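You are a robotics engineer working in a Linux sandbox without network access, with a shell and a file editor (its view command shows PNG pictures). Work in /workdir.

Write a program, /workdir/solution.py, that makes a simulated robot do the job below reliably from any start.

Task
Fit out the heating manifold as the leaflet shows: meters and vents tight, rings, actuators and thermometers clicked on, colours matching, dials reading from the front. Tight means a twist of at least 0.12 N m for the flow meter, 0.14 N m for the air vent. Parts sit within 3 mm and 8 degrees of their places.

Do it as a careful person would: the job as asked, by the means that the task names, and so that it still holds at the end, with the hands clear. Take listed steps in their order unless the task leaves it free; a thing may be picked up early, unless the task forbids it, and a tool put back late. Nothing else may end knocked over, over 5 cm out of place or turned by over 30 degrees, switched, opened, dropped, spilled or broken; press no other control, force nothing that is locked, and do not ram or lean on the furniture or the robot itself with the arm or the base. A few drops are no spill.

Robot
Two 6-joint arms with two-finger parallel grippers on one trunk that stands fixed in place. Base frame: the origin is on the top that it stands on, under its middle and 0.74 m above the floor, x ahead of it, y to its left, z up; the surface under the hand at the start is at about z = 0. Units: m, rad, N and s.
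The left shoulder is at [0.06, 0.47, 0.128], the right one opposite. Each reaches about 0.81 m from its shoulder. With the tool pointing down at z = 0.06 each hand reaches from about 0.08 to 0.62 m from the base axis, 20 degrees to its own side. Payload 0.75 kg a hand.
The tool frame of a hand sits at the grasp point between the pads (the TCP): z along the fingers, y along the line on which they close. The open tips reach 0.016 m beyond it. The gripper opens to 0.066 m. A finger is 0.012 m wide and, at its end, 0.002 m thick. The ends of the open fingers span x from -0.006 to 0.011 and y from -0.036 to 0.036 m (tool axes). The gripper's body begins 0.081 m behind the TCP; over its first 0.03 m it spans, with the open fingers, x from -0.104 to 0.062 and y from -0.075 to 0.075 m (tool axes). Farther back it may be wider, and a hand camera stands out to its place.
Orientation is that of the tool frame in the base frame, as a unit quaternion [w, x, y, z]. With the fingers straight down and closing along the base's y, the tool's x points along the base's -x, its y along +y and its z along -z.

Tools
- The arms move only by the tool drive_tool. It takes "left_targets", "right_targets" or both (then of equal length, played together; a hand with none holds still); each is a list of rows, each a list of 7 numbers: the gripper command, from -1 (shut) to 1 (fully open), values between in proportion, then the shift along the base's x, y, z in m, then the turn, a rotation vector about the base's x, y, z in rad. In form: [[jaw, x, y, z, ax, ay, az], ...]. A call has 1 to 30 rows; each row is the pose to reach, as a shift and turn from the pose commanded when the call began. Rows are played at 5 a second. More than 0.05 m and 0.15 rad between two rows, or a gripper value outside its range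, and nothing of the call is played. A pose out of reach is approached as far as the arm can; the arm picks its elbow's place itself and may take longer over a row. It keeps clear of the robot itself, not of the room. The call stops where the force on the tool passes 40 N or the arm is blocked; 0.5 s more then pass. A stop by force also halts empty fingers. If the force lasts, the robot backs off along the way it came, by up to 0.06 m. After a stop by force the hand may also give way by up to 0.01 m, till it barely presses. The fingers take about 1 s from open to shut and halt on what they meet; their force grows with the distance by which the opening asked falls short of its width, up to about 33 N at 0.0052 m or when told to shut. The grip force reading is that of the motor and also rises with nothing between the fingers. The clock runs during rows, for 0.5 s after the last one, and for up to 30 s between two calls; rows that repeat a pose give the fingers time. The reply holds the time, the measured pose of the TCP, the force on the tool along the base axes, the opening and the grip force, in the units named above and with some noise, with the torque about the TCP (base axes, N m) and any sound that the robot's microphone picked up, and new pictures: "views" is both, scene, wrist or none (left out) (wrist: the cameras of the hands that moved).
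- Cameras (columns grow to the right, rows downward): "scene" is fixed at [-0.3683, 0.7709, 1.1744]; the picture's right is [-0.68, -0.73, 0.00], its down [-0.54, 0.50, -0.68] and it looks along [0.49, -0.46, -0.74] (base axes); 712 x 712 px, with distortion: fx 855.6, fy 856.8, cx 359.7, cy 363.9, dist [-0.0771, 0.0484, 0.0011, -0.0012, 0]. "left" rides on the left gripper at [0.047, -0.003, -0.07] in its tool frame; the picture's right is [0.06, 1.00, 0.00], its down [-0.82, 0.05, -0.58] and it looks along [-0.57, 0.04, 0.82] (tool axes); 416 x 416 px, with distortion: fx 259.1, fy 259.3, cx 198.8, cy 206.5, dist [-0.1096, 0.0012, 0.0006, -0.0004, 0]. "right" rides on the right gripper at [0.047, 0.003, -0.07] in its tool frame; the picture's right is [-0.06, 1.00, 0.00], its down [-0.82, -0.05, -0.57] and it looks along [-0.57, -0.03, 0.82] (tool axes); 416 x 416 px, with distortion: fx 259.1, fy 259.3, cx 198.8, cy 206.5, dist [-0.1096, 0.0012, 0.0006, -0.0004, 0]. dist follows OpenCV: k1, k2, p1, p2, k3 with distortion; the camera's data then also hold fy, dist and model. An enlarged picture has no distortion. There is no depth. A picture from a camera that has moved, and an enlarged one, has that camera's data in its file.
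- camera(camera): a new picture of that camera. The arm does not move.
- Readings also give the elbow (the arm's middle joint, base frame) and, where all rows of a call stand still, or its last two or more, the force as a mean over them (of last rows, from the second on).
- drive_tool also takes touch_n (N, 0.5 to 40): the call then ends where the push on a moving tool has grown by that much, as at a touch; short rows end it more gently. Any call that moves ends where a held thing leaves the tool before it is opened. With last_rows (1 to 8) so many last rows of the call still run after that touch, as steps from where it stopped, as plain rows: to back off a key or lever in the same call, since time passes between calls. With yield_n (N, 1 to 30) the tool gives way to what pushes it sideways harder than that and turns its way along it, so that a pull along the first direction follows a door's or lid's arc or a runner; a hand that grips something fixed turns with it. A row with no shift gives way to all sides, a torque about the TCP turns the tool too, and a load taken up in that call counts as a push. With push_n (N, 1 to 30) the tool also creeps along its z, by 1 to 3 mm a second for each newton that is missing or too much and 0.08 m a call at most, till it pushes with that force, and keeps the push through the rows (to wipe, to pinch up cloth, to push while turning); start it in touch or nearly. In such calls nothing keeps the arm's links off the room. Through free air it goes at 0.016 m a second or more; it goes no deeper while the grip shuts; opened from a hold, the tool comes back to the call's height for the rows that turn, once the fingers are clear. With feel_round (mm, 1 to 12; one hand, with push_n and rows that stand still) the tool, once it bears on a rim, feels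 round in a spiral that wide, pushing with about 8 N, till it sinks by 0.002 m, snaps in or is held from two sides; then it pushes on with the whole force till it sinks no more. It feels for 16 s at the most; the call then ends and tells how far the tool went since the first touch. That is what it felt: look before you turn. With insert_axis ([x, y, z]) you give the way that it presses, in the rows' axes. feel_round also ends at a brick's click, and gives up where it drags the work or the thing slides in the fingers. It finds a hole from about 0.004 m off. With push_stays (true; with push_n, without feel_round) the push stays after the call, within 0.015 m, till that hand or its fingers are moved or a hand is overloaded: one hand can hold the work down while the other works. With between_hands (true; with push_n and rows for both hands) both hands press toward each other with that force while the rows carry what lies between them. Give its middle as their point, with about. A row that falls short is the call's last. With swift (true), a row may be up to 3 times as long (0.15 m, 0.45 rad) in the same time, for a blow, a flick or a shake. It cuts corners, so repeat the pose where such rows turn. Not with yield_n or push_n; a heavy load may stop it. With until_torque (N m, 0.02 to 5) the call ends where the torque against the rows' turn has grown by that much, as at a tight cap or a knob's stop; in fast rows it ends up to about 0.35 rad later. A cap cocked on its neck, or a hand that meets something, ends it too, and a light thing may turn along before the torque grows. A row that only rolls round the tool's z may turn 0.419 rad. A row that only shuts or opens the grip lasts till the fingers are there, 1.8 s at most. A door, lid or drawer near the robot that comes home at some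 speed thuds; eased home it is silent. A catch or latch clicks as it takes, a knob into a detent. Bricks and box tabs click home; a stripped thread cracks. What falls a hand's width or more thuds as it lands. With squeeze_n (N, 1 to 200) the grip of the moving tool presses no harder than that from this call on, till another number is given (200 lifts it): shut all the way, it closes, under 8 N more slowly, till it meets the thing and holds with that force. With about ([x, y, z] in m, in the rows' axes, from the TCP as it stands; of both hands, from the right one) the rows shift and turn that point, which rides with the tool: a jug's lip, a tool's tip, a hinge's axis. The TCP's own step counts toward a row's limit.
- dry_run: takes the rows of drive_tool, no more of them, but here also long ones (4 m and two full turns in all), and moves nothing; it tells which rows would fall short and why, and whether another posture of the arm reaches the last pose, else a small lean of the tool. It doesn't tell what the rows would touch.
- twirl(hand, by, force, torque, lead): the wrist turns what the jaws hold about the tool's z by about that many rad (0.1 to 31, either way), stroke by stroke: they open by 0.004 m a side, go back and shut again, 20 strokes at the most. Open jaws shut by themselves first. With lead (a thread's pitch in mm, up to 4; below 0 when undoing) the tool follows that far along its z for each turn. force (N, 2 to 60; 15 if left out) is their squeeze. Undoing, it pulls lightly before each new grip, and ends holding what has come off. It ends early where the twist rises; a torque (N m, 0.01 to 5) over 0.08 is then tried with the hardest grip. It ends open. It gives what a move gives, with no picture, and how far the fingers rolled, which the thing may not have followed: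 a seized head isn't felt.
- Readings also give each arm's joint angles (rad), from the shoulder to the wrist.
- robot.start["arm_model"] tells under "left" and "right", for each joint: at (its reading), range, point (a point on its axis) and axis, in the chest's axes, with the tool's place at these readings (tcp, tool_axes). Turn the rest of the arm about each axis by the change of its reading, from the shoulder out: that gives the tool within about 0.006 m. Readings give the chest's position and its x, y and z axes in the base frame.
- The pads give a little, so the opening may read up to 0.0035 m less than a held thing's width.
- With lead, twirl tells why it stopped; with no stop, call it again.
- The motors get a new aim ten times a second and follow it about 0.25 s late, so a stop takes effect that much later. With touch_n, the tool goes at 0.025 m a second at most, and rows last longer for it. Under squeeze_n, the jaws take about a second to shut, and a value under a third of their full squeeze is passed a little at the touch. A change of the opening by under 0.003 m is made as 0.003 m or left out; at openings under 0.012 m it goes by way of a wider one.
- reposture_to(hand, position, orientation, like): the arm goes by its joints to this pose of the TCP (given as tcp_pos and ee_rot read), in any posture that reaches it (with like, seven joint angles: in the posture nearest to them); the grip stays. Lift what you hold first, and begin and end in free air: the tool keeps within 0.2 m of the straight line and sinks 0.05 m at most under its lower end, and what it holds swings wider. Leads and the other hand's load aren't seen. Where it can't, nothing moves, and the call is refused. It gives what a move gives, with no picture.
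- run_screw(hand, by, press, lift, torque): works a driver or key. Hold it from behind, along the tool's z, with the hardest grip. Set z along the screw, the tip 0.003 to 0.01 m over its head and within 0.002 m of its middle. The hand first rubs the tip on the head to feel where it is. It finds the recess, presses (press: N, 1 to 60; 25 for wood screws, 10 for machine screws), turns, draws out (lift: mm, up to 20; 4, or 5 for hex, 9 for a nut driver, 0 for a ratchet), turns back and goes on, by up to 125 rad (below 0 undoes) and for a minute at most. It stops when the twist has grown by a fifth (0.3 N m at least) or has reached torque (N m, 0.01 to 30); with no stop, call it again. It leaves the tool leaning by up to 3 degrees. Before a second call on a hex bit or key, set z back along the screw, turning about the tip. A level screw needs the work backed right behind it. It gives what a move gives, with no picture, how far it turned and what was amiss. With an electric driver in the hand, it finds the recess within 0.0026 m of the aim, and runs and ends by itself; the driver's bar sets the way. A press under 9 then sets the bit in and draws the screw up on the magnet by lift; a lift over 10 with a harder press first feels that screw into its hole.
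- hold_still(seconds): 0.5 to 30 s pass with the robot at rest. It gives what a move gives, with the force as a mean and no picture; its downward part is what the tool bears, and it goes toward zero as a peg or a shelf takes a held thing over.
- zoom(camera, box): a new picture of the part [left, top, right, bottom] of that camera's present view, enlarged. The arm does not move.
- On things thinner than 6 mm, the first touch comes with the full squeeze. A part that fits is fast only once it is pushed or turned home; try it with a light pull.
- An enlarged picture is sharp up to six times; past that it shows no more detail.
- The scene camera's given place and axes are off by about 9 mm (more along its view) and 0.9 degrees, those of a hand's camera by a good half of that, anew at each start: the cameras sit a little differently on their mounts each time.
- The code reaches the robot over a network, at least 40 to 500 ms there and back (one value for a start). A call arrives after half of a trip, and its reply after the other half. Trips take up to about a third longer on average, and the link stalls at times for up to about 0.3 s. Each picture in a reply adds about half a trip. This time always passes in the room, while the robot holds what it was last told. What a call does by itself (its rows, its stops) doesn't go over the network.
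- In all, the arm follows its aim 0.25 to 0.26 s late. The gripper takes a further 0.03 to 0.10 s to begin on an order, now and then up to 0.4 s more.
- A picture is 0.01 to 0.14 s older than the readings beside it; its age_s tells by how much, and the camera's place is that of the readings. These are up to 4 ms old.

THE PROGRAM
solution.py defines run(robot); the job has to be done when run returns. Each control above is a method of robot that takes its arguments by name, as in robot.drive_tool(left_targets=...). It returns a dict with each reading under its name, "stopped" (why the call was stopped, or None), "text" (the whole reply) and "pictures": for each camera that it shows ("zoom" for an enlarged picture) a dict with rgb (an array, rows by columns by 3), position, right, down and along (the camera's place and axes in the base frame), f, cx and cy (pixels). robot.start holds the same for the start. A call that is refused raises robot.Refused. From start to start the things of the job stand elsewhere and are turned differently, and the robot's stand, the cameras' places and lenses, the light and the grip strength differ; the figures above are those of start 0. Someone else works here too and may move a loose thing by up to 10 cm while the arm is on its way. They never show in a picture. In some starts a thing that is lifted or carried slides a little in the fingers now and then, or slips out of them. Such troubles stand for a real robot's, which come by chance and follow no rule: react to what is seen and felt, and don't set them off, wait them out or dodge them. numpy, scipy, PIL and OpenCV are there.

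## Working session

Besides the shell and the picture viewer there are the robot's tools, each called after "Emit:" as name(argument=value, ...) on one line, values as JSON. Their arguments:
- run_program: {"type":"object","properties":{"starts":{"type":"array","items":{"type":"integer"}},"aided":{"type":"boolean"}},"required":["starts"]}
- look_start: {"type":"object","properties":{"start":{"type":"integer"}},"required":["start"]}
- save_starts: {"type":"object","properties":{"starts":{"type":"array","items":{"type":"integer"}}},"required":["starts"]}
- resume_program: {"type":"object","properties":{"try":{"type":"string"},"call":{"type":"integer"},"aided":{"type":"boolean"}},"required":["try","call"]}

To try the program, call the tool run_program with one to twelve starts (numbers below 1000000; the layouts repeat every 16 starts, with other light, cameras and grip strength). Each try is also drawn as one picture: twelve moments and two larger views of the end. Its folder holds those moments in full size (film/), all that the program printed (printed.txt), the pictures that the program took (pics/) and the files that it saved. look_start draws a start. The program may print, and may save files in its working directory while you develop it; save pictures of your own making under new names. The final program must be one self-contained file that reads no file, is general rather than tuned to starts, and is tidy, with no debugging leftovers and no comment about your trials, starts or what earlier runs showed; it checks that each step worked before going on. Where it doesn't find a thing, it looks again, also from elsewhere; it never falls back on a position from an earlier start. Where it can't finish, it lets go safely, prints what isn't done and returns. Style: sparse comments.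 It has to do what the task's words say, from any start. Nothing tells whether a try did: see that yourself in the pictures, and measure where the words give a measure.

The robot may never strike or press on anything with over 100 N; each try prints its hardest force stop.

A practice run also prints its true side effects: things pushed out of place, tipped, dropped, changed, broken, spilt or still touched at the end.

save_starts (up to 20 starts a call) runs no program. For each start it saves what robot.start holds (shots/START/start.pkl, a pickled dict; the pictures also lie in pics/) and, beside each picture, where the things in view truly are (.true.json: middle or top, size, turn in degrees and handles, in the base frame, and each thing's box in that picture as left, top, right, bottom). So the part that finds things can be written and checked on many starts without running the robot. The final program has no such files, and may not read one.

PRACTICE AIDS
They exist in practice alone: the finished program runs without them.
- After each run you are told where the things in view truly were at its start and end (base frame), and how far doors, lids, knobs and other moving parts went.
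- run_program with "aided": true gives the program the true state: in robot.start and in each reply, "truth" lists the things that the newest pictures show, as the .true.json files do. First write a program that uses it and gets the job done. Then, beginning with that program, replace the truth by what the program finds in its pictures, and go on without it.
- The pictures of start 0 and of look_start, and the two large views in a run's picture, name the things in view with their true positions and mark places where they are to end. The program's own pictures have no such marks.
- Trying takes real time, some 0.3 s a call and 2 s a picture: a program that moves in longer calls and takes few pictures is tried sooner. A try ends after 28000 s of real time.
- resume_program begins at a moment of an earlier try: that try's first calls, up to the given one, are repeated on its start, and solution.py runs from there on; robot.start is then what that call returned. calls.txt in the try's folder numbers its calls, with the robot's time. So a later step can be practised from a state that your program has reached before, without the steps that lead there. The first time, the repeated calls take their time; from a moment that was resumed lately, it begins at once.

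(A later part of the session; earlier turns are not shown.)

```bash
cd /workdir; cat src/e_world.py
```

```text
# ---------------------------------------------------------------- what is where

class Thing:
    def __init__(self, kind, pose):
        self.kind, self.pose = kind, pose
        self.range = np.inf
        self.site = None
        self.held = False
        self.dial_read = False

    @property
    def body(self):
        return self.kind.solids, self.pose

    @property
    def middle(self):
        return self.pose(EZ * self.kind.height / 2)

    @property
    def upright(self):
        return self.pose.axis[2] > 0.97

    @property
    def loose(self):
        return self.site is None and not self.held

    def overlaps(self, other):
        return norm(self.middle - other.middle) < 0.4 * (self.kind.width + other.kind.width)


class Site:
    """The place of a part; under is the site of the part that carries it."""

    def __init__(self, kind, name, manifold, x, y, under=None):
        self.kind, self.name, self.under = kind, f"{kind.name} {name}", under
        self.pose = manifold * Pose([x * MM, y * MM, kind.seat])
        self.thing = None
        self.clicked = self.done = False
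        self.mishaps = 0

    def askew(self, pose):
        """By how much a dial in this pose is turned from the way it has to read."""
        return wrap(pose.yaw - self.pose.yaw) if self.kind.dial else 0.0


def locate(view, parts, others, starts, shift, turn, doubt=0.012):
    """The best fit and pose of some bodies that stand together on the table, from several starts."""
    results = []
    for x, y, yaw in starts:
        pose = Pose([x, y, 0], rot(EZ * yaw))
        for wide in (True, False):
            bodies = [(solids, pose * at) for solids, at in parts] + others
            play = freedom([shift, shift, 0], [0, 0, turn]) if wide else freedom(0.007, [doubt, doubt, 0.03])
            fit = Fit(view, bodies, range(len(parts)), pose.p, play, 4 if wide else 3)
            fit.search((12, 8, 5), 3000) if wide else fit.search((8, 4), 600).refine()
            pose = fit.motion() * pose
        results.append((fit, pose))
    return max(results, key=lambda result: result[0].count * result[0].share)


def borne_out(fit, gain):
    """Whether edges and colours together show a thing; the clearer its edges, the less its colours count."""
    if fit.count >= 60:
        return gain > np.interp(fit.share, [0.42, 0.5, 0.6, 0.7], [3, 2, 1.4, -0.3])
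    return fit.count >= 18 and fit.share > 0.6 and gain > np.interp(fit.share, [0.8, 0.95], [1.4, 1])


def flat(view, pose):
    """The pose on the table that looks the same from this view."""
    return Pose(view.on_level(view.project(pose.p), 0), rot(EZ * pose.yaw))


def dial_angle(view, pose, others):
    """How far the top of a dial's scale is turned from the x axis of its pose, or None if it can't be read."""
    angles, radii = np.meshgrid(np.radians(np.arange(360)), np.arange(4, 16, 0.5))
    x, y = radii * np.cos(angles), radii * np.sin(angles)
    points = pose(np.stack([x, y, 33.8 + 0 * x], -1) * MM)
    uv, distance = view.project(points), np.linalg.norm(points - view.pose.p, axis=-1)
    clear = view.free(uv) & (cast(others, view.pose.p, view.rays(uv).reshape(-1, 3))[0].reshape(x.shape) > distance)

    def spectrum(ink, weight):
        total, count = (ndimage.gaussian_filter1d(a, 25, mode="wrap") for a in (ink * weight, weight + 1e-6))
        return np.fft.rfft(unit((ink - total / count) * weight * np.sqrt(radii)))

    wanted = spectrum(ndimage.map_coordinates(DIAL_PRINT, [180 - 10 * x, 180 - 10 * y], order=1), np.ones(x.shape))
    matches = []
    for shift in itertools.product(np.arange(-2, 3) * 0.5 * MM, repeat=2):
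        ink = -np.log(view.sample(view.project(points + pose.R[:, :2] @ shift)).min(-1) + 10)
        matches.append(np.fft.irfft(spectrum(ink, clear) * wanted.conj()).sum(0))
    match = np.max(matches, 0)
    best = wrap(angles[0, match.argmax()])
    rival = match[np.abs(wrap(angles[0] - best)) > 0.3].max()
    return best if match.max() > max(0.55, 1.25 * rival) else None


class World:
    """The furniture and the parts, in a frame that is tied to the manifold as the scene camera first saw it."""

    def __init__(self):
        self.solids = manifold_solids()
        self.manifold = self.easel = self.tray = None
        self.easel_proof = 0
        self.robot = []
        self.things, self.sites, self.present = [], [], []
        self.lost = {kind: [] for kind in KINDS}
        # Poses of a hand that went wrong, and things that could not be had, while working on the present site.
        self.shunned, self.letdowns = [], []

    def furniture(self):
        pieces = [(self.solids, self.manifold), (EASEL, self.easel), (TRAY, self.tray)]
        return [piece for piece in pieces if piece[1] is not None]

    def bodies(self, but=()):
        return self.furniture() + [thing.body for thing in self.things if thing not in but]

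    def loose(self, kind):
        return [thing for thing in self.things if thing.kind is kind and thing.loose]

    def missing(self, kind):
        return max(kind.count - sum(thing.kind is kind for thing in self.things), 0)

    def lose(self, thing):
        self.things.remove(thing)
        self.lost[thing.kind].append(thing.middle)
        if thing.site:
            thing.site.thing, thing.site.clicked, thing.site.done = None, False, False

    # ---- furniture

    def find_furniture(self, view, doubt):
        """Looks for the manifold and what stands round it; doubt is how far off the camera's axes may be."""
        dark = ndimage.binary_opening(view.rgb.max(2) < 0.55 * np.median(view.rgb.max(2)), iterations=5)
        view.blocked = ndimage.binary_dilation(dark, iterations=3)
        starts = [(0.3, y, 0) for y in (-0.2, -0.08, 0.04, 0.16, 0.28)]
        fit, pose = locate(view, [(self.solids, Pose())], [], starts, 0.06, 0.2, doubt)
        if fit.count > 110 and fit.share > 0.52:
            self.manifold = self.manifold or flat(view, pose)
            view.pose = self.manifold * pose.inv() * view.pose
            self.find_easel(view, [])
            self.find_tray(view)

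    def find_easel(self, view, hand):
        starts = [(*self.manifold([0.16, y, 0])[:2], self.manifold.yaw + turn)
                  for y in (-0.08, 0, 0.08) for turn in (-0.25, 0, 0.25)]
        fit, pose = locate(view, [(EASEL, Pose())], self.furniture()[:1] + hand, starts, 0.05, 0.12)
        if fit.count * fit.share >= self.easel_proof:
            self.easel, self.easel_proof = flat(view, pose), fit.count * fit.share

    def find_tray(self, view):
        stock = [THERMOMETERS["blue"], THERMOMETERS["red"], VENT, VENT] + [METER] * 4
        parts = [(TRAY, Pose())] + [(kind.solids, Pose(slot + EZ * (TRAY_TOP - kind.stem)))
                                    for kind, slot in zip(stock, SLOTS)]
        starts = [(x, y, yaw) for x in (0.27, 0.41) for y in (0.22, 0.33, 0.44, 0.55, 0.66) for yaw in (-0.3, 0.3)
                  if view.free(view.project([x, y, TRAY_TOP]))]
        if starts:
            fit, pose = locate(view, parts, self.furniture(), starts, 0.04, 0.2)
            if fit.count > 150 and fit.share > 0.6:
                self.tray = flat(view, pose)

    def refit(self, view, hand, index, doubt):
        """The pose of a piece of furniture, corrected by a picture if it shows enough of it."""
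        pose = self.furniture()[index][1]
        fit = Fit(view, self.bodies() + hand, [index], pose.p, freedom([doubt, doubt, 0], [0, 0, 6 * doubt]), 4)
        fit.search((7, 4), 600).refine()
        return fit.motion() * pose if fit.count > 60 and fit.share > 0.6 else pose

    def read_labels(self, views):
        """The colour of each station's label."""
        misfit = np.zeros((len(STATIONS), len(ROOMS)))
        for view in views:
            for row, y in zip(misfit, STATIONS):
                spots = [(x, y + dy, 4.2) for x in (-92, -89, -82, -79) for dy in range(-20, 21, 4)]
                patch = Patch(view, [(self.solids, self.manifold)], view.project(self.manifold(np.array(spots) * MM)))
                row += patch.misfit[patch.seen][:, [STUFF.index(colour) for colour in ROOMS]].sum(0)
        rooms = [ROOMS[k] for k in linear_sum_assignment(misfit)[1]]
        self.solids = manifold_solids(rooms)
        return rooms

    def lay_out(self, rooms):
        """The sites in the leaflet's order."""
        def site(kind, name, x, y, under=None):
            self.sites.append(Site(kind, name, self.manifold, x, y, under))
            return self.sites[-1]

        stations = list(zip(rooms, STATIONS))
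        meters = [(room, y, site(METER, "for " + room, ROW, y)) for room, y in stations[::-1]]
        site(VENT, "on the supply bar", ROW, VENT_Y)
        site(VENT, "on the return bar", -ROW, VENT_Y)
        for room, y, meter in meters:
            site(COLLAR, "for " + room, ROW, y, meter)
        rings = [(room, y, site(RING, "for " + room, -ROW, y)) for room, y in stations]
        for room, y, ring in rings:
            site(ACTUATORS[room], "on its valve", -ROW, y, ring)
        site(THERMOMETERS["red"], "on the supply bar", ROW, WELL_Y)
        site(THERMOMETERS["blue"], "on the return bar", -ROW, WELL_Y)

    def levels(self, p):
        """The heights on which a thing may rest over this point."""
        x, y, _ = self.manifold.inv()(p) / MM
        if self.tray and TRAY[0].distance(self.tray.inv()([[p[0], p[1], 0.01]]))[0] < 0:
            return [TRAY_TOP]
        for solids, pose, margin in [(EASEL_BULK, self.easel, 0)] + [(*body, 0.02) for body in self.robot]:
            if solids[0].distance(pose.inv()([[p[0], p[1], 0.002]]))[0] < margin:
                return []
        if -97.5 < x < 77.5 and -180 < y < 210:
            return [4 * MM] + [58 * MM] * bool(abs(x) < 65)
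        return [0.0]

    # ---- parts

    def judge(self, view, others, thing):
        """The pose of a resting thing that fits the picture, near to the one that it has; else None."""
        kind, middle, pose = thing.kind, thing.middle, thing.pose
        patch = patch_around(view, others, middle, kind.radius + 0.004)
        for play in (freedom([0.004, 0.004, 0.0004], [0, 0, 0 if abs(pose.axis[2]) > 0.999 else 0.15]),
                     freedom(0.004, 0.15)):
            fit = Fit(view, [(kind.solids, pose)] + others, [0], middle, play, 2.5)
            pose = fit.search((7, 4), 500).refine((4, 2.5, 1.5)).motion() * pose
            _, gain, in_sight = patch.gain((kind.solids, pose))
            if in_sight > 0.6 and borne_out(fit, gain):
                return pose
            if gain < -0.3 or norm(middle - view.pose.p) > 0.2:
                break
        return None

    def survey(self, view, hand):
        """Drops the loose things that are gone, measures those seen better than before, and adds the new ones."""
        if self.tray is None:
            self.find_tray(view)
        elif view.inside(view.project(self.tray.p), 40) and norm(view.pose.p - self.tray.p) < SIGHT:
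            self.tray = self.refit(view, hand, 2, 0.003)
        doubted, guesses, self.present = [], [], []
        for thing in list(self.things):
            distance = norm(thing.middle - view.pose.p)
            if thing.loose and distance < min(SIGHT, 2.5 * thing.range) and in_view(view, thing.middle):
                patch = patch_around(view, self.bodies([thing]) + hand, thing.middle, thing.kind.radius)
                total, gain, in_sight = patch.gain(thing.body)
                if in_sight > 0.7 and gain < -0.7:
                    self.lose(thing)
                elif in_sight > 0.6 and (distance < 0.85 * thing.range or gain < 1.2):
                    doubted.append(thing)
                    guesses.append((1.1 * total, Thing(thing.kind, thing.pose)))
        guesses += self.guesses(view, self.bodies(doubted) + hand)
        for _, guess in sorted(guesses, key=lambda guess: -guess[0] * (1.3 if guess[1].upright else 1)):
            replaced = [thing for thing in self.things if guess.overlaps(thing)]
            given_up = sum(thing.kind is guess.kind and guess.overlaps(thing) for thing in self.letdowns) > 1
            if all(thing in doubted for thing in replaced) and not given_up:
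                pose = self.judge(view, self.bodies(replaced) + hand, guess)
                if pose is not None:
                    thing = self.replace(replaced, guess.kind, pose)
                    thing.range = norm(thing.middle - view.pose.p)
                    doubted = [other for other in doubted if other not in replaced]
                    self.present.append(thing)
        for thing in self.present:
            if thing.kind.dial and thing.pose.axis[2] > 0.5 and thing.range < 0.3:
                self.read_dial(view, thing, hand)

    def replace(self, things, kind, pose):
        """Puts a thing in the place of some others; one of its kind among them is taken to be the same."""
        thing = next((thing for thing in things if thing.kind is kind), Thing(kind, pose))
        thing.pose = Pose(pose.p, rot(swing(thing.pose.axis, pose.axis)) @ thing.pose.R)
        self.things = [other for other in self.things if other not in things] + [thing]
        return thing

    def check_site(self, view, site, hand):
        """Whether the site's thing is there; measures how high it stands and how its dial is turned."""
        thing, kind = site.thing, site.kind
        others = self.bodies([thing]) + hand
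        pose = Pose([*site.pose.p[:2], kind.seat if site.clicked else thing.pose.p[2]], thing.pose.R)
        play = freedom([0.0004, 0.0004, 0.0004 if site.clicked else 0.003], [0.01, 0.01, 0])
        fit = Fit(view, [(kind.solids, pose)] + others, [0], pose.p, play, 2.5).search((4,), 300).refine()
        fitted = fit.motion() * pose
        good = fit.count >= 15 and fit.share > 0.55 and norm((fitted.p - pose.p)[:2]) < 0.002
        thing.pose = Pose([*pose.p[:2], fitted.p[2]], pose.R) if good else pose
        if kind.dial:
            self.read_dial(view, thing, hand)
        gain = patch_around(view, others, thing.middle, kind.radius).gain(thing.body)[1]
        return gain > (-0.3 if good or site.clicked else 0.7)

    def read_dial(self, view, thing, hand):
        angle = dial_angle(view, thing.pose, self.bodies([thing]) + hand)
        if angle is not None:
            thing.pose, thing.dial_read = thing.pose * Pose(R=rot(EZ * angle)), True
        return angle

    def guesses(self, view, bodies):
        """Things that would account for patches of colour that the bodies do not explain, each with its score."""
        kinds = [kind for kind in KINDS if self.missing(kind) or self.loose(kind)]
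        grid = np.stack(np.meshgrid(*(np.arange(0, n, 2) for n in view.size)), -1)
        whole = Patch(view, bodies, grid.reshape(-1, 2), 4)
        shape = grid.shape[:2]
        expected = whole.stuff.reshape(shape)
        usual = np.min([np.where(ndimage.binary_dilation(expected == stuff, iterations=2).ravel(),
                                 whole.misfit[:, stuff], np.inf) for stuff in np.unique(expected)], 0)
        floor = view.on_level(grid, 0.02).reshape(-1, 3)
        leaflet = ndimage.binary_dilation(whole.owner.reshape(shape) == 1, iterations=3).ravel()
        near = (np.linalg.norm(floor - view.pose.p, axis=1) < SIGHT) & ~leaflet
        guesses = []
        for kind, (stuff, height) in [(kind, mark) for kind in kinds for mark in kind.marks[:2 if self.lost[kind] else 1]]:
            marked = near & (whole.misfit[:, stuff] < np.minimum(usual - 1, 0))
            labels, count = ndimage.label(ndimage.binary_closing(marked.reshape(shape), iterations=2))
            sizes = np.bincount(labels.ravel() * marked, minlength=count + 1)
            for label in np.argsort(-sizes[1:])[:8] + 1:
                if sizes[label] < 7:
                    break
                uv = grid.reshape(-1, 2)[(labels.ravel() == label) & marked].mean(0)
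                across = kind.width * view.f[0] / 2 / norm(view.on_level(uv, 0.03) - view.pose.p)
                if 0.06 * across ** 2 < sizes[label] < 4 * across ** 2:
                    guesses += self.postures(view, bodies, kind, uv, stuff, height)
        stands = [Thing(site.kind, Pose([*site.pose.p[:2], site.kind.entered])) for site in self.sites
                  if site.thing is None and self.lost[site.kind] and (site.under is None or site.under.done)]
        stands += [Thing(kind, self.tray * Pose(slot + EZ * (TRAY_TOP - kind.stem)))
                   for kind in kinds if kind.stem and self.tray for slot in SLOTS]
        for thing in stands:
            if self.missing(thing.kind) and in_view(view, thing.middle) and norm(thing.middle - view.pose.p) < SIGHT:
                total, gain, _ = whole.gain(thing.body)
                guesses += [(1.2 * total, thing)] * bool(gain > 0)
        return guesses

    def postures(self, view, bodies, kind, uv, stuff, height):
        """The likeliest ways in which a thing rests whose mark shows at this pixel."""
        patch = patch_around(view, bodies, view.on_level(uv, 0.03), 1.6 * kind.radius, 44)
        guesses = []
        for level in (0.0, TRAY_TOP) + (4 * MM, 58 * MM) * bool(self.lost[kind]):
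            for tilt in kind.tilts:
                options = []
                for yaw in np.arange(16) * np.pi / 8 if 0.1 < tilt < 3 else [0]:
                    R = rot(EZ * yaw) @ rot(EY * tilt)
                    z = kind.resting(R, level) - kind.stem * (tilt == 0 and level == TRAY_TOP)
                    mark = view.on_level(uv, z + R[2, 2] * height)
                    thing = Thing(kind, Pose(mark - R[:, 2] * height, R))
                    if level not in self.levels(thing.middle):
                        continue
                    shown = patch.rays[cast([thing.body], patch.eye, patch.rays)[1] == stuff]
                    if len(shown):
                        thing.pose.p += mark - view.on_level(view.project(patch.eye + shown.mean(0)), mark[2])
                        total, gain, in_sight = patch.gain(thing.body)
                        options += [(total, thing)] * bool(gain > 0.4 and in_sight > 0.6)
                guesses += sorted(options, key=lambda option: -option[0])[:1]
        return guesses


SIGHT = 0.42


def in_view(view, point):
    off = point - view.pose.p
    return off @ view.pose.axis > 0.6 * norm(off) and view.inside(view.project(point), 8)
```

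```bash
cd /workdir; cat src/g_job.py
```

```text
# ---------------------------------------------------------------- the job

# Yaw of the hand against its arm, tilt, and distance of the pictures by which an arm is calibrated.
STUDIES = [(0, 0, 0.34), (0.7, -0.1, 0.3), (1.3, -0.35, 0.28), (0, 0.3, 0.36), (-0.7, -0.2, 0.28),
           (-1.3, -0.35, 0.28), (0, -0.3, 0.26)]
PROOF = 30
TIGHT = 0.23
ASKEW = 0.07
# Sideways offsets of the tries at a hole.
TRIES = np.array([(0, 0), (0, 0), (1, 0), (-1, 0), (0, 1), (0, -1)]) * 1.2 * MM


class Job:
    def __init__(self, robot):
        self.robot = robot
        self.arms = [Arm(robot, name) for name in ("left", "right")]
        self.active = None
        self.world = World()
        self.trying = []

    def run(self):
        try:
            self.prepare()
        except (Mishap, self.robot.Refused) as trouble:
            print("Nothing is fitted:", trouble)
            return
        for site in self.world.sites * 2:
            if not site.done and (site.under is None or site.under.done):
                self.fit(site)
            if all(other.done for other in self.world.sites if other.kind is site.kind):
                self.world.things = [thing for thing in self.world.things if thing.kind is not site.kind or thing.site]
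        self.finish()

    def finish(self):
        self.attempt(self.park, self.active) or self.attempt(self.park, self.active)
        for site in self.world.sites:
            if not site.done:
                print("Not done:", site.name)

    def attempt(self, step, *arguments):
        """Whether a step went well; if not, the hand draws back and the pose that it was trying is shunned."""
        self.trying = []
        try:
            step(*arguments)
            return True
        except (Mishap, self.robot.Refused) as trouble:
            print("Trying again after:", trouble)
        self.world.shunned += self.trying
        try:
            self.recover(self.active)
        except (Mishap, self.robot.Refused) as trouble:
            print("Could not draw back:", trouble)
        return False

    def recover(self, arm):
        arm.bear(arm.pose)
        if arm.held and not self.grips(arm, arm.held.kind):
            arm.held.pose = arm.pose * arm.hold
            self.world.lose(arm.held)
            arm.held = None
        if not arm.held and arm.jaw < -0.99 and arm.width > 0.004:
            arm.grip(arm.width + PLAY)
        arm.follow([arm.pose.moved(EZ * np.clip(0.17 - arm.pose.p[2], 0.005, 0.05))], 0.01)
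        arm.anchor()

    # ---- getting about and looking

    def travel(self, arm, goal, opening=None):
        if self.active not in (None, arm):
            self.park(self.active)
        self.active = arm
        arm.follow(route(self.world, arm, goal, max(arm.width, opening or 0)), jaw=opening)

    def rest_pose(self, arm, azimuth=0.85):
        azimuth *= np.sign(arm.shoulder[1])
        return hand_pose(arm.shoulder * (1, 1, 0) + rot(EZ * azimuth) @ (0.27, 0, 0.25), azimuth)

    def park(self, arm):
        self.travel(arm, self.rest_pose(arm))

    def look(self, arm, site=None):
        view = arm.look()
        if arm.held:
            arm.held.pose = arm.pose * arm.hold
        arm.sight(view, self.world.bodies() + arm.fingers(), [0], focus=site and site.pose.p + EZ * 0.015)
        if arm.held:
            self.check_hold(arm, view)
        self.world.survey(view, arm.fingers())
        return view

    def prepare(self):
        world = self.world
        for arm in self.arms:
            arm.anchor()
            azimuth = heading(arm.pose.p - arm.shoulder) * np.sign(arm.shoulder[1])
            arm.follow([self.rest_pose(arm, azimuth), self.rest_pose(arm)], jaw=OPEN)
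        self.find_furniture()
        views = [(view, arm.fingers(arm.true_pose(view.q))) for arm in self.arms[::-1] for view in self.study(arm)]
        world.robot = [(TRUNK, Pose(np.mean([arm.shoulder - arm.chain.shoulder for arm in self.arms], 0) * (1, 1, 0)))]
        world.robot += [(ARM_BASE, Pose(arm.shoulder * (1, 1, 0))) for arm in self.arms]
        world.lay_out(world.read_labels([view for view, _ in views]))
        for view, hand in views * (world.easel_proof <= PROOF):
            world.find_easel(view, hand)
        for view, hand in views:
            world.easel = world.refit(view, hand, 1, 0.007)
            world.survey(view, hand)
        self.search(KINDS)

    def find_furniture(self):
        """Tries the scene camera with the arms in various places, then the hands' cameras."""
        world = self.world
        for azimuth in (1.5, 0.2, 0.85):
            world.find_furniture(View(self.robot.camera(camera="scene")["pictures"]["scene"]), 0.012)
            if world.easel_proof > PROOF:
                break
            for arm in self.arms:
                arm.follow([self.rest_pose(arm, azimuth)])
        for arm in self.arms:
            if world.manifold is None:
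                arm.follow([self.rest_pose(arm, -0.95).moved(EZ * 0.05)])
                world.find_furniture(arm.look(), 0.05)
                arm.follow([self.rest_pose(arm)])
        if world.manifold is None:
            raise Mishap("the manifold was not found")

    def study(self, arm):
        """Calibrates an arm by pictures of its fingers and of the manifold."""
        world, room = self.world, Room(self.world)
        for aside in (0.06, 0.0, 0.12):
            target = world.manifold([-0.02, aside * np.sign(arm.shoulder[1]), 0.04])
            views = []
            arm.forget()
            for turn, tilt, distance in STUDIES:
                pose = hand_pose(target, heading(target - arm.shoulder) + turn, tilt)
                pose.p -= pose.R @ arm.mount([0, -0.25 * distance, distance])
                pose.p[2] = max(pose.p[2], 0.18)
                margin = 0.03 if views else 0.07
                while norm((pose.p - arm.shoulder)[:2]) > 0.28 and not (
                        arm.reaches(pose, 0.02) and room.shares(pose(hand_skin(OPEN)), margin).min() > 0.99):
                    pose.p -= 0.01 * unit((pose.p - arm.shoulder) * (1, 1, 0))
                self.travel(arm, pose, OPEN)
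                view = arm.look()
                if len(views) < 2:
                    arm.sight(view, arm.fingers(Pose()), [0, 1], on_hand=True)
                if arm.sight(view, world.furniture() + arm.fingers(), [0]):
                    views.append(view)
            if len(views) >= 5:
                for view in views:
                    view.pose = arm.camera_model(view.q)[0]
                return views
        raise Mishap(f"the {arm.name} hand's camera does not make out the manifold")

    def search(self, kinds, looks=36):
        """Looks from one place after another until no thing of these kinds is missing."""
        world = self.world
        grid = np.stack(np.meshgrid(np.arange(-0.05, 0.66, 0.025), np.arange(-0.85, 0.9, 0.025), 0), -1).reshape(-1, 3)
        points = np.array([p + EZ * (level + 0.012) for p in grid for level in world.levels(p)])
        weights = np.exp(-np.sum(((points - world.manifold.p) / (0.3, 0.55, 1)) ** 2, 1))
        for lost in [lost for kind in kinds if world.missing(kind) for lost in world.lost[kind]]:
            distances = np.linalg.norm((points - lost)[:, :2], axis=1)
            weights += 20 * np.exp(-(distances / 0.11) ** 2) + np.exp(-(distances / 0.3) ** 2)
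        for _ in range(looks):
            if not any(world.missing(kind) for kind in kinds):
                return
            arm, tool, left = lookout(world, self.arms, self.active, points, weights)
            weights *= left
            if self.attempt(self.travel, arm, tool, OPEN):
                self.look(arm)

    # ---- one part

    def fit(self, site):
        site.mishaps, self.world.shunned, self.world.letdowns = 0, [], []
        for _ in range(40):
            step = self.deliver if self.active.held else self.fasten if site.thing else self.fetch
            site.mishaps += not self.attempt(step, site)
            if site.done or site.mishaps > 11:
                break
        for _ in range(3):
            if self.active.held:
                self.attempt(self.deliver, site, True)

    def grips(self, arm, kind):
        return arm.jaw < -0.99 and -0.005 < arm.width - kind.width < 0.003

    def hover(self, tool, thing):
        top, up = thing.pose(thing.kind.corners)[:, 2].max(), EZ - tool.R[2, 1] * tool.R[:, 1]
        return tool.moved(up / up[2] * max(top + 0.014 - tool(hand_skin(0))[:, 2].min(), 0.025))

    def give_up(self, thing):
        self.world.letdowns.append(thing)
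        if thing in self.world.things:
            self.world.lose(thing)

    def choose(self, site):
        """The thing to take next for a site, with the arm and its grasp."""
        things = self.world.loose(site.kind)
        things.sort(key=lambda thing: (not thing.upright, norm(thing.middle - site.pose.p)))
        plans, options = [Plan(self.world, self.arms, thing, site) for thing in things], []
        for direct, plan in itertools.product((True, False), plans):
            options.append((*plan.best(plan.thing, plan.onto_site if direct else plan.onto_table), plan.thing))
            if cheapest(options)[0] < (DETOUR if direct else 2 * DETOUR):
                break
        if cheapest(options)[0] == np.inf:
            for thing in things:
                self.give_up(thing)
            site.mishaps += 0 if things else 5
            raise Mishap(f"no {site.kind.name} can be taken")
        return cheapest(options)[1:]

    def fetch(self, site):
        world, kind = self.world, site.kind
        if world.missing(kind):
            self.search([kind], 4 if world.loose(kind) else 36)
        for thing in world.loose(kind):
            if thing.upright and norm((thing.pose.p - site.pose.p)[:2]) < 0.003 and thing.pose.p[2] < kind.entered + 0.002:
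                site.thing, thing.site = thing, site
                return
        arm, grasp, thing = self.choose(site)
        before, thing.range, self.trying = thing.pose, np.inf, [grasp]
        above, wide = self.hover(grasp, thing), kind.width + 2 * PLAY
        self.travel(arm, above, wide if Room(world, thing).cost(arm, above, wide) < np.inf else kind.width + PLAY)
        self.look(arm)
        if thing not in world.present:
            self.give_up(thing)
            raise Mishap(f"the {kind.name} is not where it was seen")
        change = thing.pose.minus(before)
        if norm(change[:3]) > 0.01 or norm(change[3:]) > 0.3:
            return
        grasp = Pose(thing.pose.p, rot(swing(before.axis, thing.pose.axis)) @ before.R) * before.inv() * grasp
        if Room(world, thing).cost(arm, grasp, kind.width + PLAY) == np.inf or not arm.permits(grasp, kind.width + PLAY):
            return
        arm.follow([self.hover(grasp, thing).moved(-0.008 * EZ), grasp.moved(0.006 * EZ)], 0.015, jaw=kind.width + PLAY)
        arm.settle(grasp.moved(0.005 * EZ), 0.002)
        self.close_on(arm, kind, grasp, 0.004)
        arm.held, arm.hold, thing.held, self.trying = thing, arm.pose.inv() * thing.pose, True, []
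        arm.hold.p -= EY * arm.hold(EZ * kind.grip)[1]
        arm.follow([arm.pose.moved(EZ * (kind.stem + 0.012))], 0.01)

    def close_on(self, arm, kind, grasp, speed, opening=None):
        arm.follow([grasp], speed, opening)
        if arm.settle(grasp, 0.0011) > 0.0035:
            raise Mishap(f"the hand did not get to the {kind.name}")
        arm.grip(0)
        if not self.grips(arm, kind):
            raise Mishap(f"the fingers did not close on the {kind.name}")

    def check_hold(self, arm, view):
        """Measures how the thing lies in the fingers; it may have slid."""
        thing, tool = arm.held, arm.pose
        thing.pose = tool * arm.hold
        bodies, pivot = [thing.body] + self.world.bodies([thing]) + arm.fingers(), tool(EZ * 0.01)
        snug = Fit(view, bodies, [0], pivot, freedom([0.0015, 0.0015, 0.0002], 0, thing.pose.R), 2.5).refine()
        slid = Fit(view, bodies, [0], pivot, freedom([0.004, 0.001, 0.004], [0.02, 0.12, 0], tool.R), 2.5)
        slid.search((7, 4), 800).refine()
        differs = (slid.motion() * thing.pose).minus(snug.motion() * thing.pose)
        fit = slid if slid.count > 1.3 * snug.count and (abs(differs[2]) > 0.002 or norm(differs[3:]) > 0.05) else snug
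        if fit.count < 15 or fit.share < 0.4:
            return
        thing.pose = fit.motion() * thing.pose
        if thing.kind.dial:
            self.world.read_dial(view, thing, arm.fingers())
        arm.hold = tool.inv() * thing.pose

    def deliver(self, site, set_aside=False):
        arm = self.active
        thing, kind, hold = arm.held, arm.held.kind, arm.hold
        plan = Plan(self.world, self.arms, thing, site)
        cost, tool = NOWHERE if set_aside or kind is not site.kind else plan.onto_site(arm, hold)
        direct = cost < np.inf
        if not direct:
            cost, tool = plan.onto_table(arm, hold)
            if cost == np.inf:
                cost, tool = plan.anywhere(arm, hold)
            if cost == np.inf:
                raise Mishap(f"there is no room to set the {kind.name} down")
        goal = tool * hold
        above = Pose([*goal.p[:2], kind.rim if direct else goal.p[2]], goal.R).moved(EZ * 0.016)
        self.trying = [tool]
        self.travel(arm, above * hold.inv())
        self.look(arm, site if direct else None)
        if not self.grips(arm, kind):
            raise Mishap(f"the {kind.name} has left the fingers")
        change = arm.hold.minus(hold)
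        if norm(change[:3]) > 0.005 or norm(change[3:]) > 0.12:
            return
        if direct:
            self.insert(arm, site, goal)
        else:
            self.set_down(arm, goal)

    def align(self, arm, pose, tolerance):
        """Brings the origin of the held thing to a pose just short of where it will touch."""
        tool = pose * arm.hold.inv()
        arm.follow([tool], 0.008)
        arm.settle(tool, tolerance, arm.hold.p)

    def let_go(self, arm, pose):
        thing = arm.held
        arm.bear(arm.pose)
        arm.grip(thing.kind.width + PLAY)
        thing.pose, thing.held, thing.range, arm.held = pose, False, np.inf, None
        return thing

    def set_down(self, arm, goal):
        self.align(arm, goal.moved(EZ * 0.003), 0.0015)
        arm.follow([goal.moved(EZ * -0.001) * arm.hold.inv()], 0.003, bearing=True)
        arm.bear(goal * arm.hold.inv(), 2)
        rests = arm.pose * arm.hold
        thing = self.let_go(arm, Pose([*rests.p[:2], goal.p[2]], goal.R))
        arm.follow([self.hover(arm.pose, thing)], 0.012)
        self.look(arm)

    def insert(self, arm, site, goal):
        kind = site.kind

        def tool_at(z):
            return Pose([*(goal.p[:2] + offset), z], goal.R) * arm.hold.inv()

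        def height():
            return (arm.pose * arm.hold).p[2]

        arm.sounds, first = "", max(kind.entered, kind.rim - 0.009)
        for offset in TRIES:
            self.align(arm, tool_at(kind.rim + 0.003) * arm.hold, 0.0009)
            arm.follow([tool_at(first)], 0.003, bearing=True)
            arm.bear(tool_at(first), 3)
            if height() < (kind.rim + first) / 2:
                break
            arm.bear(arm.pose)
            arm.follow([arm.pose.moved(EZ * 0.007)], 0.008)
        else:
            raise Mishap(f"the {kind.name} caught on the rim")
        if kind.entered < first:
            arm.follow([tool_at(kind.entered)], 0.006, bearing=True)
            arm.bear(tool_at(kind.entered), 4)
            if height() > kind.entered + 0.004:
                raise Mishap(f"the {kind.name} stuck on its way")
        if kind.press and (not kind.dial or arm.held.dial_read and abs(site.askew(arm.pose * arm.hold)) < ASKEW):
            self.press(arm, (12, 22, 30))
        site.thing = self.let_go(arm, Pose([*goal.p[:2], height()], goal.R))
        site.thing.site, site.clicked = site, "snap" in arm.sounds
        self.leave(arm, site)

    def press(self, arm, forces):
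        pose = arm.pose.moved(EZ * -0.002)
        for force in forces:
            if "snap" not in arm.sounds:
                arm.bear(Pose([*pose.p[:2], min(pose.p[2], arm.pose.p[2] - 0.002)], pose.R), force)

    def inspect(self, arm, site):
        """Checks that the site's thing is there, and measures how high it stands."""
        view = self.look(arm, site)
        if not self.world.check_site(view, site, arm.fingers()):
            self.world.lose(site.thing)
            self.world.survey(view, arm.fingers())
            raise Mishap(f"the {site.name} is not in its place")

    def fasten(self, site):
        kind = site.kind
        if kind.threaded:
            self.screw(site)
        if kind.dial:
            self.turn_dial(site)
        if kind.press and not site.clicked:
            self.press_on_top(site)
            if kind.dial:
                self.turn_dial(site)
        if site.thing.pose.p[2] > kind.seat + 0.0025 and not site.clicked:
            site.thing.site = site.thing = None
            raise Mishap(f"the {site.name} stands too high")
        site.done = True

    def press_on_top(self, site):
        kind, thing = site.kind, site.thing
        room = Room(self.world, thing)
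        options = []
        for arm, yaw, tilt in itertools.product(self.arms, YAWS, (0, 0.2, -0.2)):
            tool = hand_pose(thing.pose(EZ * kind.top), yaw, tilt)
            tool.p -= tool.R @ (3.6 * MM - 5 * MM * np.sign(tilt), 0, TIP)
            options.append((room.cost(arm, tool, kind.press) + 3 * abs(tilt) + (arm is not self.active), arm, tool))
        cost, arm, tool = cheapest(options)
        if cost == np.inf:
            raise Mishap(f"the {site.name} cannot be reached")
        self.trying = [tool]
        self.travel(arm, tool.moved(EZ * 0.018), kind.press)
        self.look(arm, site)
        arm.sounds = ""
        arm.follow([tool.moved(EZ * 0.003)], 0.008)
        arm.settle(tool.moved(EZ * 0.0025), 0.0008)
        arm.follow([tool.moved(EZ * -0.001)], 0.003, bearing=True)
        self.press(arm, (15, 28, 34, 39, 44))
        site.clicked = "snap" in arm.sounds
        arm.bear(arm.pose)
        arm.follow([tool.moved(EZ * 0.02)], 0.01)
        arm.grip(kind.width + PLAY)
        self.inspect(arm, site)
        if not site.clicked and (site.mishaps < 2 or thing.pose.p[2] > kind.seat + 0.001):
            raise Mishap(f"the {site.name} did not click")

    def turner(self, site):
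        """The arm that turns a site's thing best, and the ends of its stroke."""
        angles, arm = max(((rolls(self.world, arm, site), arm) for arm in self.arms),
                          key=lambda option: len(option[0]) - 20 * norm(option[1].shoulder - site.pose.p))
        if len(angles) < 3:
            raise Mishap(f"the {site.name} cannot be turned")
        return arm, angles[0], angles[-1]

    def take_hold(self, arm, site, angle):
        """Grips the thing on a site from above, after a look at it."""
        grasp = site_grasp(arm, site, angle)
        if norm((grasp.p - arm.pose.p)[:2]) > 0.004 or norm(grasp.minus(arm.pose)[3:]) > 0.3 or arm.jaw < -0.99:
            self.travel(arm, self.hover(grasp, site.thing), site.kind.width + TURNING_PLAY)
        self.inspect(arm, site)
        self.close_on(arm, site.kind, site_grasp(arm, site, angle), 0.012, site.kind.width + TURNING_PLAY)

    def leave(self, arm, site):
        arm.follow([self.hover(arm.pose, site.thing)], 0.012)
        self.inspect(arm, site)

    def turn_dial(self, site):
        for _ in range(5):
            if site.thing.dial_read and abs(site.askew(site.thing.pose)) < ASKEW:
                return
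            arm, first, last = self.turner(site)
            by = np.clip(site.askew(site.thing.pose), last - first, first - last)
            self.take_hold(arm, site, (first + last + by) / 2)
            arm.roll(by)
            arm.grip(site.kind.width + TURNING_PLAY)
            site.thing.pose, site.thing.dial_read = site.thing.pose.moved(0, -EZ * by), False
            self.leave(arm, site)
        raise Mishap(f"the {site.name} does not read from the front")

    def screw(self, site):
        arm, first, last = self.turner(site)
        idle, twists = [0.12], [0.0]
        for _ in range(int(60 / (first - last))):
            self.take_hold(arm, site, first)
            arm.bear(arm.pose.moved(EZ * -0.001), 3)
            rolled, left = 0, (site.thing.pose.p[2] - site.kind.seat - 0.0008) / PITCH * 2 * np.pi
            while rolled < first - last - 0.2 and twists[-1] < TIGHT:
                by = 0.08 if max(twists[-2:]) > 0.07 else 0.2 if rolled > left else 0.41
                reading = arm.roll(by)
                twists.append(reading - np.median(idle))
                idle += [reading] * bool(twists[-1] < 0.07)
                rolled += by
            arm.bear(arm.pose)
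            arm.grip(site.kind.width + TURNING_PLAY)
            if twists[-1] >= TIGHT:
                return self.leave(arm, site)
            arm.roll(-rolled)
        raise Mishap(f"the {site.name} does not get tight")


def run(robot):
    Job(robot).run()
```

```bash
cd /workdir; cat src/f_plan.py
```

```text
# ---------------------------------------------------------------- planning

YAWS = np.arange(24) * np.pi / 12
TILTS = (0, 0.2, -0.2, 0.45, -0.45, 0.7, -0.7, 0.87)
BANKS = (0, 0.3, -0.3, 0.55, -0.55)
PLAY, TURNING_PLAY = 12 * MM, 9 * MM
MARGINS = np.interp(hand_skin(0)[:, 2], [-0.081, TIP], [0.02, 0.005])
NOWHERE = (np.inf, None)
# The cost of setting a thing down on the way.
DETOUR = 10


def cheapest(options):
    return min(options, key=lambda option: option[0], default=NOWHERE)


def slant(hold):
    """The angle between the fingers and the axis of what they hold; 0 for a grip from its top."""
    return float(np.arctan2(hold.axis[0], -hold.axis[2]))


class Room:
    """The obstacles of one moment, without the thing that is being handled."""

    def __init__(self, world, but=None):
        bodies = [(EASEL_BULK if solids is EASEL else solids, pose) for solids, pose in world.bodies([but])] + world.robot
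        self.shunned = world.shunned
        self.solids = [(solid, pose.inv()) for solids, pose in bodies for solid in solids]
        corners = [pose(solid.corners) for solids, pose in bodies for solid in solids]
        self.low, self.high = (np.array([limit(c, 0) for c in corners]) for limit in (np.min, np.max))

    def shares(self, points, margins):
        """For the table and each obstacle near by, the smallest share of a margin that the points leave."""
        margins = np.broadcast_to(margins, len(points))
        shares = [np.min(points[:, 2] / margins)]
        low, high = points.min(0) - margins.max(), points.max(0) + margins.max()
        for k in np.flatnonzero(np.all((self.low < high) & (self.high > low), 1)):
            solid, inverse = self.solids[k]
            near = points[:, 2] - margins < self.high[k, 2]
            if near.any():
                shares.append(np.min(solid.distance(inverse(points[near])) / margins[near]))
        return np.minimum(shares, 1)

    def space(self, points):
        return np.min([solid.distance(inverse(points)) for solid, inverse in self.solids], 0)

    def cost(self, arm, tool, opening):
        """How awkward a pose of the hand is; infinite if it is out of reach or collides."""
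        q, slack = arm.joints_for(tool, 0)
        if slack < 0.006 or not arm.allows(q):
            return np.inf
        shares = self.shares(tool(hand_skin(opening)), MARGINS)
        if shares.min() < 0.15 or arm.cramp(tool) > 0.035:
            return np.inf
        apart = np.array([norm(tool.minus(other) / np.repeat([0.04, 0.6], 3)) for other in self.shunned])
        failures = np.sum(2 * np.exp(-apart ** 2) + 4 * (apart < 0.25))
        posture = 0.2 * q[3] ** 2 + 2 * max(0.6 - q[4], 0) + 0.06 * q[5] ** 2 + 20 * max(0.025 - slack, 0)
        leaning = 3 * (1 + tool.axis[2]) + 4 * abs(tool.R[2, 1])
        return 3 * np.sum((1 - shares) ** 2) + posture + leaning + 150 * max(arm.cramp(tool), 0) + failures


def grasps(thing):
    """Poses of the hand that take a thing across its diameter; round a lying one the hand may bank."""
    kind, pose = thing.kind, thing.pose
    floor = pose(kind.corners)[:, 2].min() + 2 * MM
    tips = np.array([(x * MM, side * (kind.width + PLAY) / 2, TIP) for x in (-1.5, 8.7) for side in (-1, 1)])
    yaws = YAWS[np.abs(np.cos(YAWS) * pose.axis[1] - np.sin(YAWS) * pose.axis[0]) < 0.135]
    for yaw, tilt, bank in itertools.product(yaws, TILTS, BANKS if abs(pose.axis[2]) < 0.9 else [0]):
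        tool = hand_pose(pose(EZ * (kind.grip + 5 * MM)), yaw, tilt)
        across = tool.R[:, 1]
        tool = tool.moved(0, swing(across, across - (across @ pose.axis) * pose.axis)).moved(0, pose.axis * bank)
        angle = abs(slant(tool.inv() * pose))
        tool.p -= tool.R @ (2.5 * MM, 0, TIP - (5 + 3 * np.sin(angle)) * MM)
        if angle < 1.2:
            tool.p += pose.axis * max(kind.grip - (pose.inv() * tool)(tips)[:, 2].min(), 0)
        yield tool.moved(tool.axis * np.clip((floor - tool(tips)[:, 2].min()) / tool.axis[2], -4.5 * MM, 0))


class Plan:
    """Finds the next move that brings a thing nearer to a site: onto it, upright within reach, or onto its side."""

    def __init__(self, world, arms, thing, site):
        self.arms, self.thing, self.kind, self.site = arms, thing, thing.kind, site
        self.room = Room(world, thing)
        self.middle, self.trunk = world.manifold.p, world.robot[0][1].p
        self.opening = self.kind.width + PLAY
        self.known = {}

    def remembered(self, method, arm, hold):
        yaw = round(heading(hold.inv().R[:, 1]) / 0.1) if self.kind.dial else 0
        key = method.__name__, arm.name, round(slant(hold) / 0.05), yaw
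            self.known[key] = method(arm, hold)

    def turned(self, hold, tilt):
        """The orientations in which a held thing can be let go with its axis at this tilt."""
        carried = Pose(R=DOWN) * hold
        turn = swing(carried.axis, [np.copysign(np.sin(tilt), carried.axis[0]), 0, np.cos(tilt)])
        return [rot(EZ * yaw) @ rot(turn) @ carried.R for yaw in YAWS] if norm(turn) < 1.15 else []

    def onto_site(self, arm, hold):
        """Cost and pose of the hand where it lets go of the thing on its site."""
        kind, p = self.kind, self.site.pose.p
        if abs(slant(hold)) > (0.8 if kind.dial else 0.3):
            return NOWHERE
        options = []
        for R in [self.site.pose.R] * kind.dial + self.turned(hold, 0):
            tool = Pose([*p[:2], kind.entered if kind.threaded else kind.seat], R) * hold.inv()
            if arm.reaches(Pose([*p[:2], kind.rim + 3 * MM], R) * hold.inv(), 0.003):
                blind = 1 + tool.R[:, 0] @ unit((self.middle - p) * (1, 1, 0))
                askew = abs(self.site.askew(tool * hold))
                cost = self.room.cost(arm, tool, self.opening) + 0.25 * blind + 6 * (askew > 0.01) + askew
                options.append((cost, tool))
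        return cheapest(options)

    def spots(self, arms):
        """Free places on the table that suit these arms, the best first."""
        grid = np.stack(np.meshgrid(np.arange(0.1, 0.5, 0.02), np.arange(-0.56, 0.57, 0.02), 0), -1).reshape(-1, 3)
        space = np.minimum(self.room.space(grid + 0.002 * EZ), self.room.space(grid + 0.05 * EZ)) - self.kind.radius
        cost = np.linalg.norm(grid - self.thing.pose.p * (1, 1, 0), axis=1) - 30 * np.minimum(space, 0.06)
        cost += 12 * np.maximum(0.2 - np.linalg.norm(grid - self.trunk, axis=1), 0)
        for arm in arms:
            reach = np.linalg.norm((grid - arm.shoulder)[:, :2], axis=1)
            cost += 12 * np.maximum(np.abs(reach - 0.36) - 0.08, 0) + 100 * (reach > 0.58)
        cost[space < 0.008] = np.inf
        spots = []
        while len(spots) < 4 and cost.min() < 50:
            spots.append(grid[cost.argmin()])
            cost[np.linalg.norm(grid - spots[-1], axis=1) < 0.035] = np.inf
        return spots

    def onward(self, spot):
        """The cost of going on to the site from an upright stand."""
        if tuple(spot) not in self.known:
            self.known[tuple(spot)] = self.best(Thing(self.kind, Pose(spot)), self.onto_site)[0]
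        return self.known[tuple(spot)]

    def righting(self, spot, R):
        """The cost of taking the thing from its side steeply enough to stand it up."""
        key = *spot, round(heading(R[:, 2]), 1)
            thing = Thing(self.kind, Pose(spot + EZ * self.kind.resting(R), R))
            steep = [tool for tool in grasps(thing) if abs(slant(tool.inv() * thing.pose)) < 0.9 and abs(tool.R[2, 1]) < 0.1]
            self.known[key] = min(self.room.cost(arm, tool, self.opening) for arm in self.arms for tool in steep)

    def setting(self, arm, hold, spot, R):
        tool = Pose(spot + EZ * self.kind.resting(R), R) * hold.inv()
        return self.room.cost(arm, tool, self.opening), tool

    def onto_table(self, arm, hold):
        """Cost and pose of the hand where it lets go of the thing on the way; a flat one may drop the last bit."""
        kind, angle = self.kind, abs(slant(hold))
        finisher = min(self.arms, key=lambda arm: norm(arm.shoulder - self.site.pose.p))
        tilt = min(angle, 0.8) * (angle > 0.5 and kind.height < kind.width / 2)
        stands = self.turned(hold, tilt) if kind.tilts[0] == 0 else []
        for base, arms in ((DETOUR, {arm, finisher}), (2 * DETOUR, {arm})):
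            for spot in self.spots(arms):
                cost, tool = cheapest(self.setting(arm, hold, spot, R) for R in stands)
                if cost < np.inf and (base > DETOUR or self.onward(spot) < np.inf):
                    return base + cost, tool
        options = []
        for spot, R in itertools.product(self.spots({arm}), self.turned(hold, kind.side)):
            cost, tool = self.setting(arm, hold, spot, R)
            if cost < np.inf:
                options.append((3 * DETOUR + cost + self.righting(spot, R), tool))
        return cheapest(options)

    def anywhere(self, arm, hold):
        """A pose in which the thing, however it hangs from the upright hand, is just above a free spot."""
        options = []
        for spot, yaw in itertools.product(self.spots({arm}), YAWS):
            tool = hand_pose(spot, yaw)
            tool.p[2] = max(self.kind.resting((tool * hold).R) - (tool.R @ hold.p)[2], TIP + 0.003)
            options.append((self.room.cost(arm, tool, self.opening), tool))
        return cheapest(options)

    def best(self, thing, destination):
        """Cost, arm and grasp with which a thing gets to a destination most easily."""
        options = []
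        for arm in self.arms:
            if norm((thing.middle - arm.shoulder)[:2]) < 0.72:
                options += [(self.room.cost(arm, tool, self.opening), arm, tool) for tool in grasps(thing)]
        best = np.inf, None, None
        for cost, arm, tool in sorted(options, key=lambda option: option[0]):
            if cost + DETOUR * (destination == self.onto_table) >= best[0]:
                break
            cost += self.remembered(destination, arm, tool.inv() * thing.pose)[0]
            if cost < best[0] and arm.permits(tool, self.opening):
                best = cost, arm, tool
        return best


def site_grasp(arm, site, angle):
    """The grasp from above of the thing on a site, with the hand turned by an angle against its arm."""
    p = np.r_[site.pose.p[:2], max(site.thing.pose.p[2], site.kind.seat) + site.kind.grip + 2 * MM + TIP]
    return hand_pose(p, heading(p - arm.shoulder) + angle)


def rolls(world, arm, site):
    """The widest range of the last joint through which an arm can turn the thing on a site."""
    room, angles = Room(world, site.thing), np.linspace(2.7, -2.7, 19)
    seated = EZ * min(site.kind.seat - site.thing.pose.p[2], 0) * site.kind.threaded
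    free = [room.cost(arm, site_grasp(arm, site, angle).moved(seated), site.kind.width + TURNING_PLAY) < np.inf
            for angle in angles]
    runs, count = ndimage.label(free)
    return max((angles[runs == k + 1] for k in range(count)), key=len, default=[])


def route(world, arm, goal, opening, margin=0.022):
    """Corners of a way to the goal that is no higher and no more roundabout than it has to be."""
    room, start, rng = Room(world, arm.held), arm.pose, np.random.default_rng(0)
    outline = hand_skin(opening)
    if arm.held:
        outline = np.r_[outline, arm.hold(arm.held.kind.corners)]

    def raised(pose, height, reach=1.0, scatter=0.0):
        out = (pose.p - arm.shoulder + rng.normal(size=3) * scatter) * (1, 1, 0)
        p = arm.shoulder + unit(out) * np.clip(norm(out), 0.22 * (scatter > 0), reach)
        return Pose([*p[:2], pose.p[2] + max(height - pose(outline)[:, 2].min(), 0)], pose.R)

    heights = [0.0] * (norm((goal.p - start.p)[:2]) < 0.03) + [0.08, 0.11, 0.15, 0.19, 0.23]
    plain = itertools.product(heights, (1.0, 0.4, 0.3), [0])
    roundabout = itertools.product((0.15, 0.19), (0.55, 0.4), [0.1] * 50)
    best = 0.1, None
    for height, reach, scatter in itertools.chain(plain, roundabout):
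        if best[0] >= (0.4 if scatter else 1):
            break
        corners = [raised(start, height), raised(start, height, reach, scatter), raised(goal, height, reach, scatter),
                   raised(goal, height)]
        way = arm.way(corners[1:], arm.joints_for(arm.within_reach(corners[0]))[0], 0.025)
        share = 1.0
        for q in way[np.argsort(-np.abs(np.arange(len(way)) - len(way) / 2))]:
            share = min(share, room.shares(arm.true_pose(q)(outline), margin).min()) if arm.allows(q) or not scatter else 0
            if share <= best[0]:
                break
        if share > best[0]:
            best = share + 0.05, corners + [goal]
    if best[1] is None:
        raise Mishap("no free way")
    return best[1]


def lookout(world, arms, active, points, weights):
    """The arm and pose that show most of the weighted points, and the share of each weight that is left then."""
    options = []
    for arm, reach, azimuth, turn in itertools.product(arms, (0.2, 0.3, 0.4, 0.5), np.arange(-5, 6) * 0.33,
                                                       (0, 0.9, -0.9, 1.8, -1.8)):
        tool = hand_pose(arm.shoulder * (1, 1, 0) + rot(EZ * azimuth) @ (reach, 0, 0.175), azimuth + turn, -0.2)
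        local = (tool * arm.true_mount).inv()(points)
        distance = np.linalg.norm(local, axis=1)
        seen = np.all(np.abs(local[:, :2]) < 0.7 * local[:, 2:], 1) * np.clip((SIGHT - 0.02 - distance) / 0.08, 0, 1)
        effort = 1 + 0.15 * (arm is not active) + 0.3 * norm(tool.p - arm.pose.p) + 0.02 * abs(turn)
        options.append((seen * np.where(local[:, 1] < 0, 1, 0.5) @ weights / effort, effort, arm, tool, seen))
    room, best, tried = Room(world), (0, None, None, None), 0
    for _, effort, arm, tool, seen in sorted(options, key=lambda option: -option[0]):
        if arm.reaches(tool) and room.shares(tool(hand_skin(OPEN)), 0.03).min() > 0.99:
            eye = tool(arm.true_mount.p)
            distance = np.linalg.norm(points - eye, axis=1)
            fingers = [(FINGERS[side], tool * Pose(side * EY * OPEN / 2)) for side in (-1, 1)]
            clear = cast(world.bodies() + world.robot + fingers, eye, (points - eye) / distance[:, None])[0] > distance
            left = 1 - seen * np.where(clear, 0.93, 0.4)
            best = max(best, (seen * clear @ weights / effort, arm, tool, left), key=lambda option: option[0])
            tried += 1
            if tried == 14:
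                break
    return best[1:]
```

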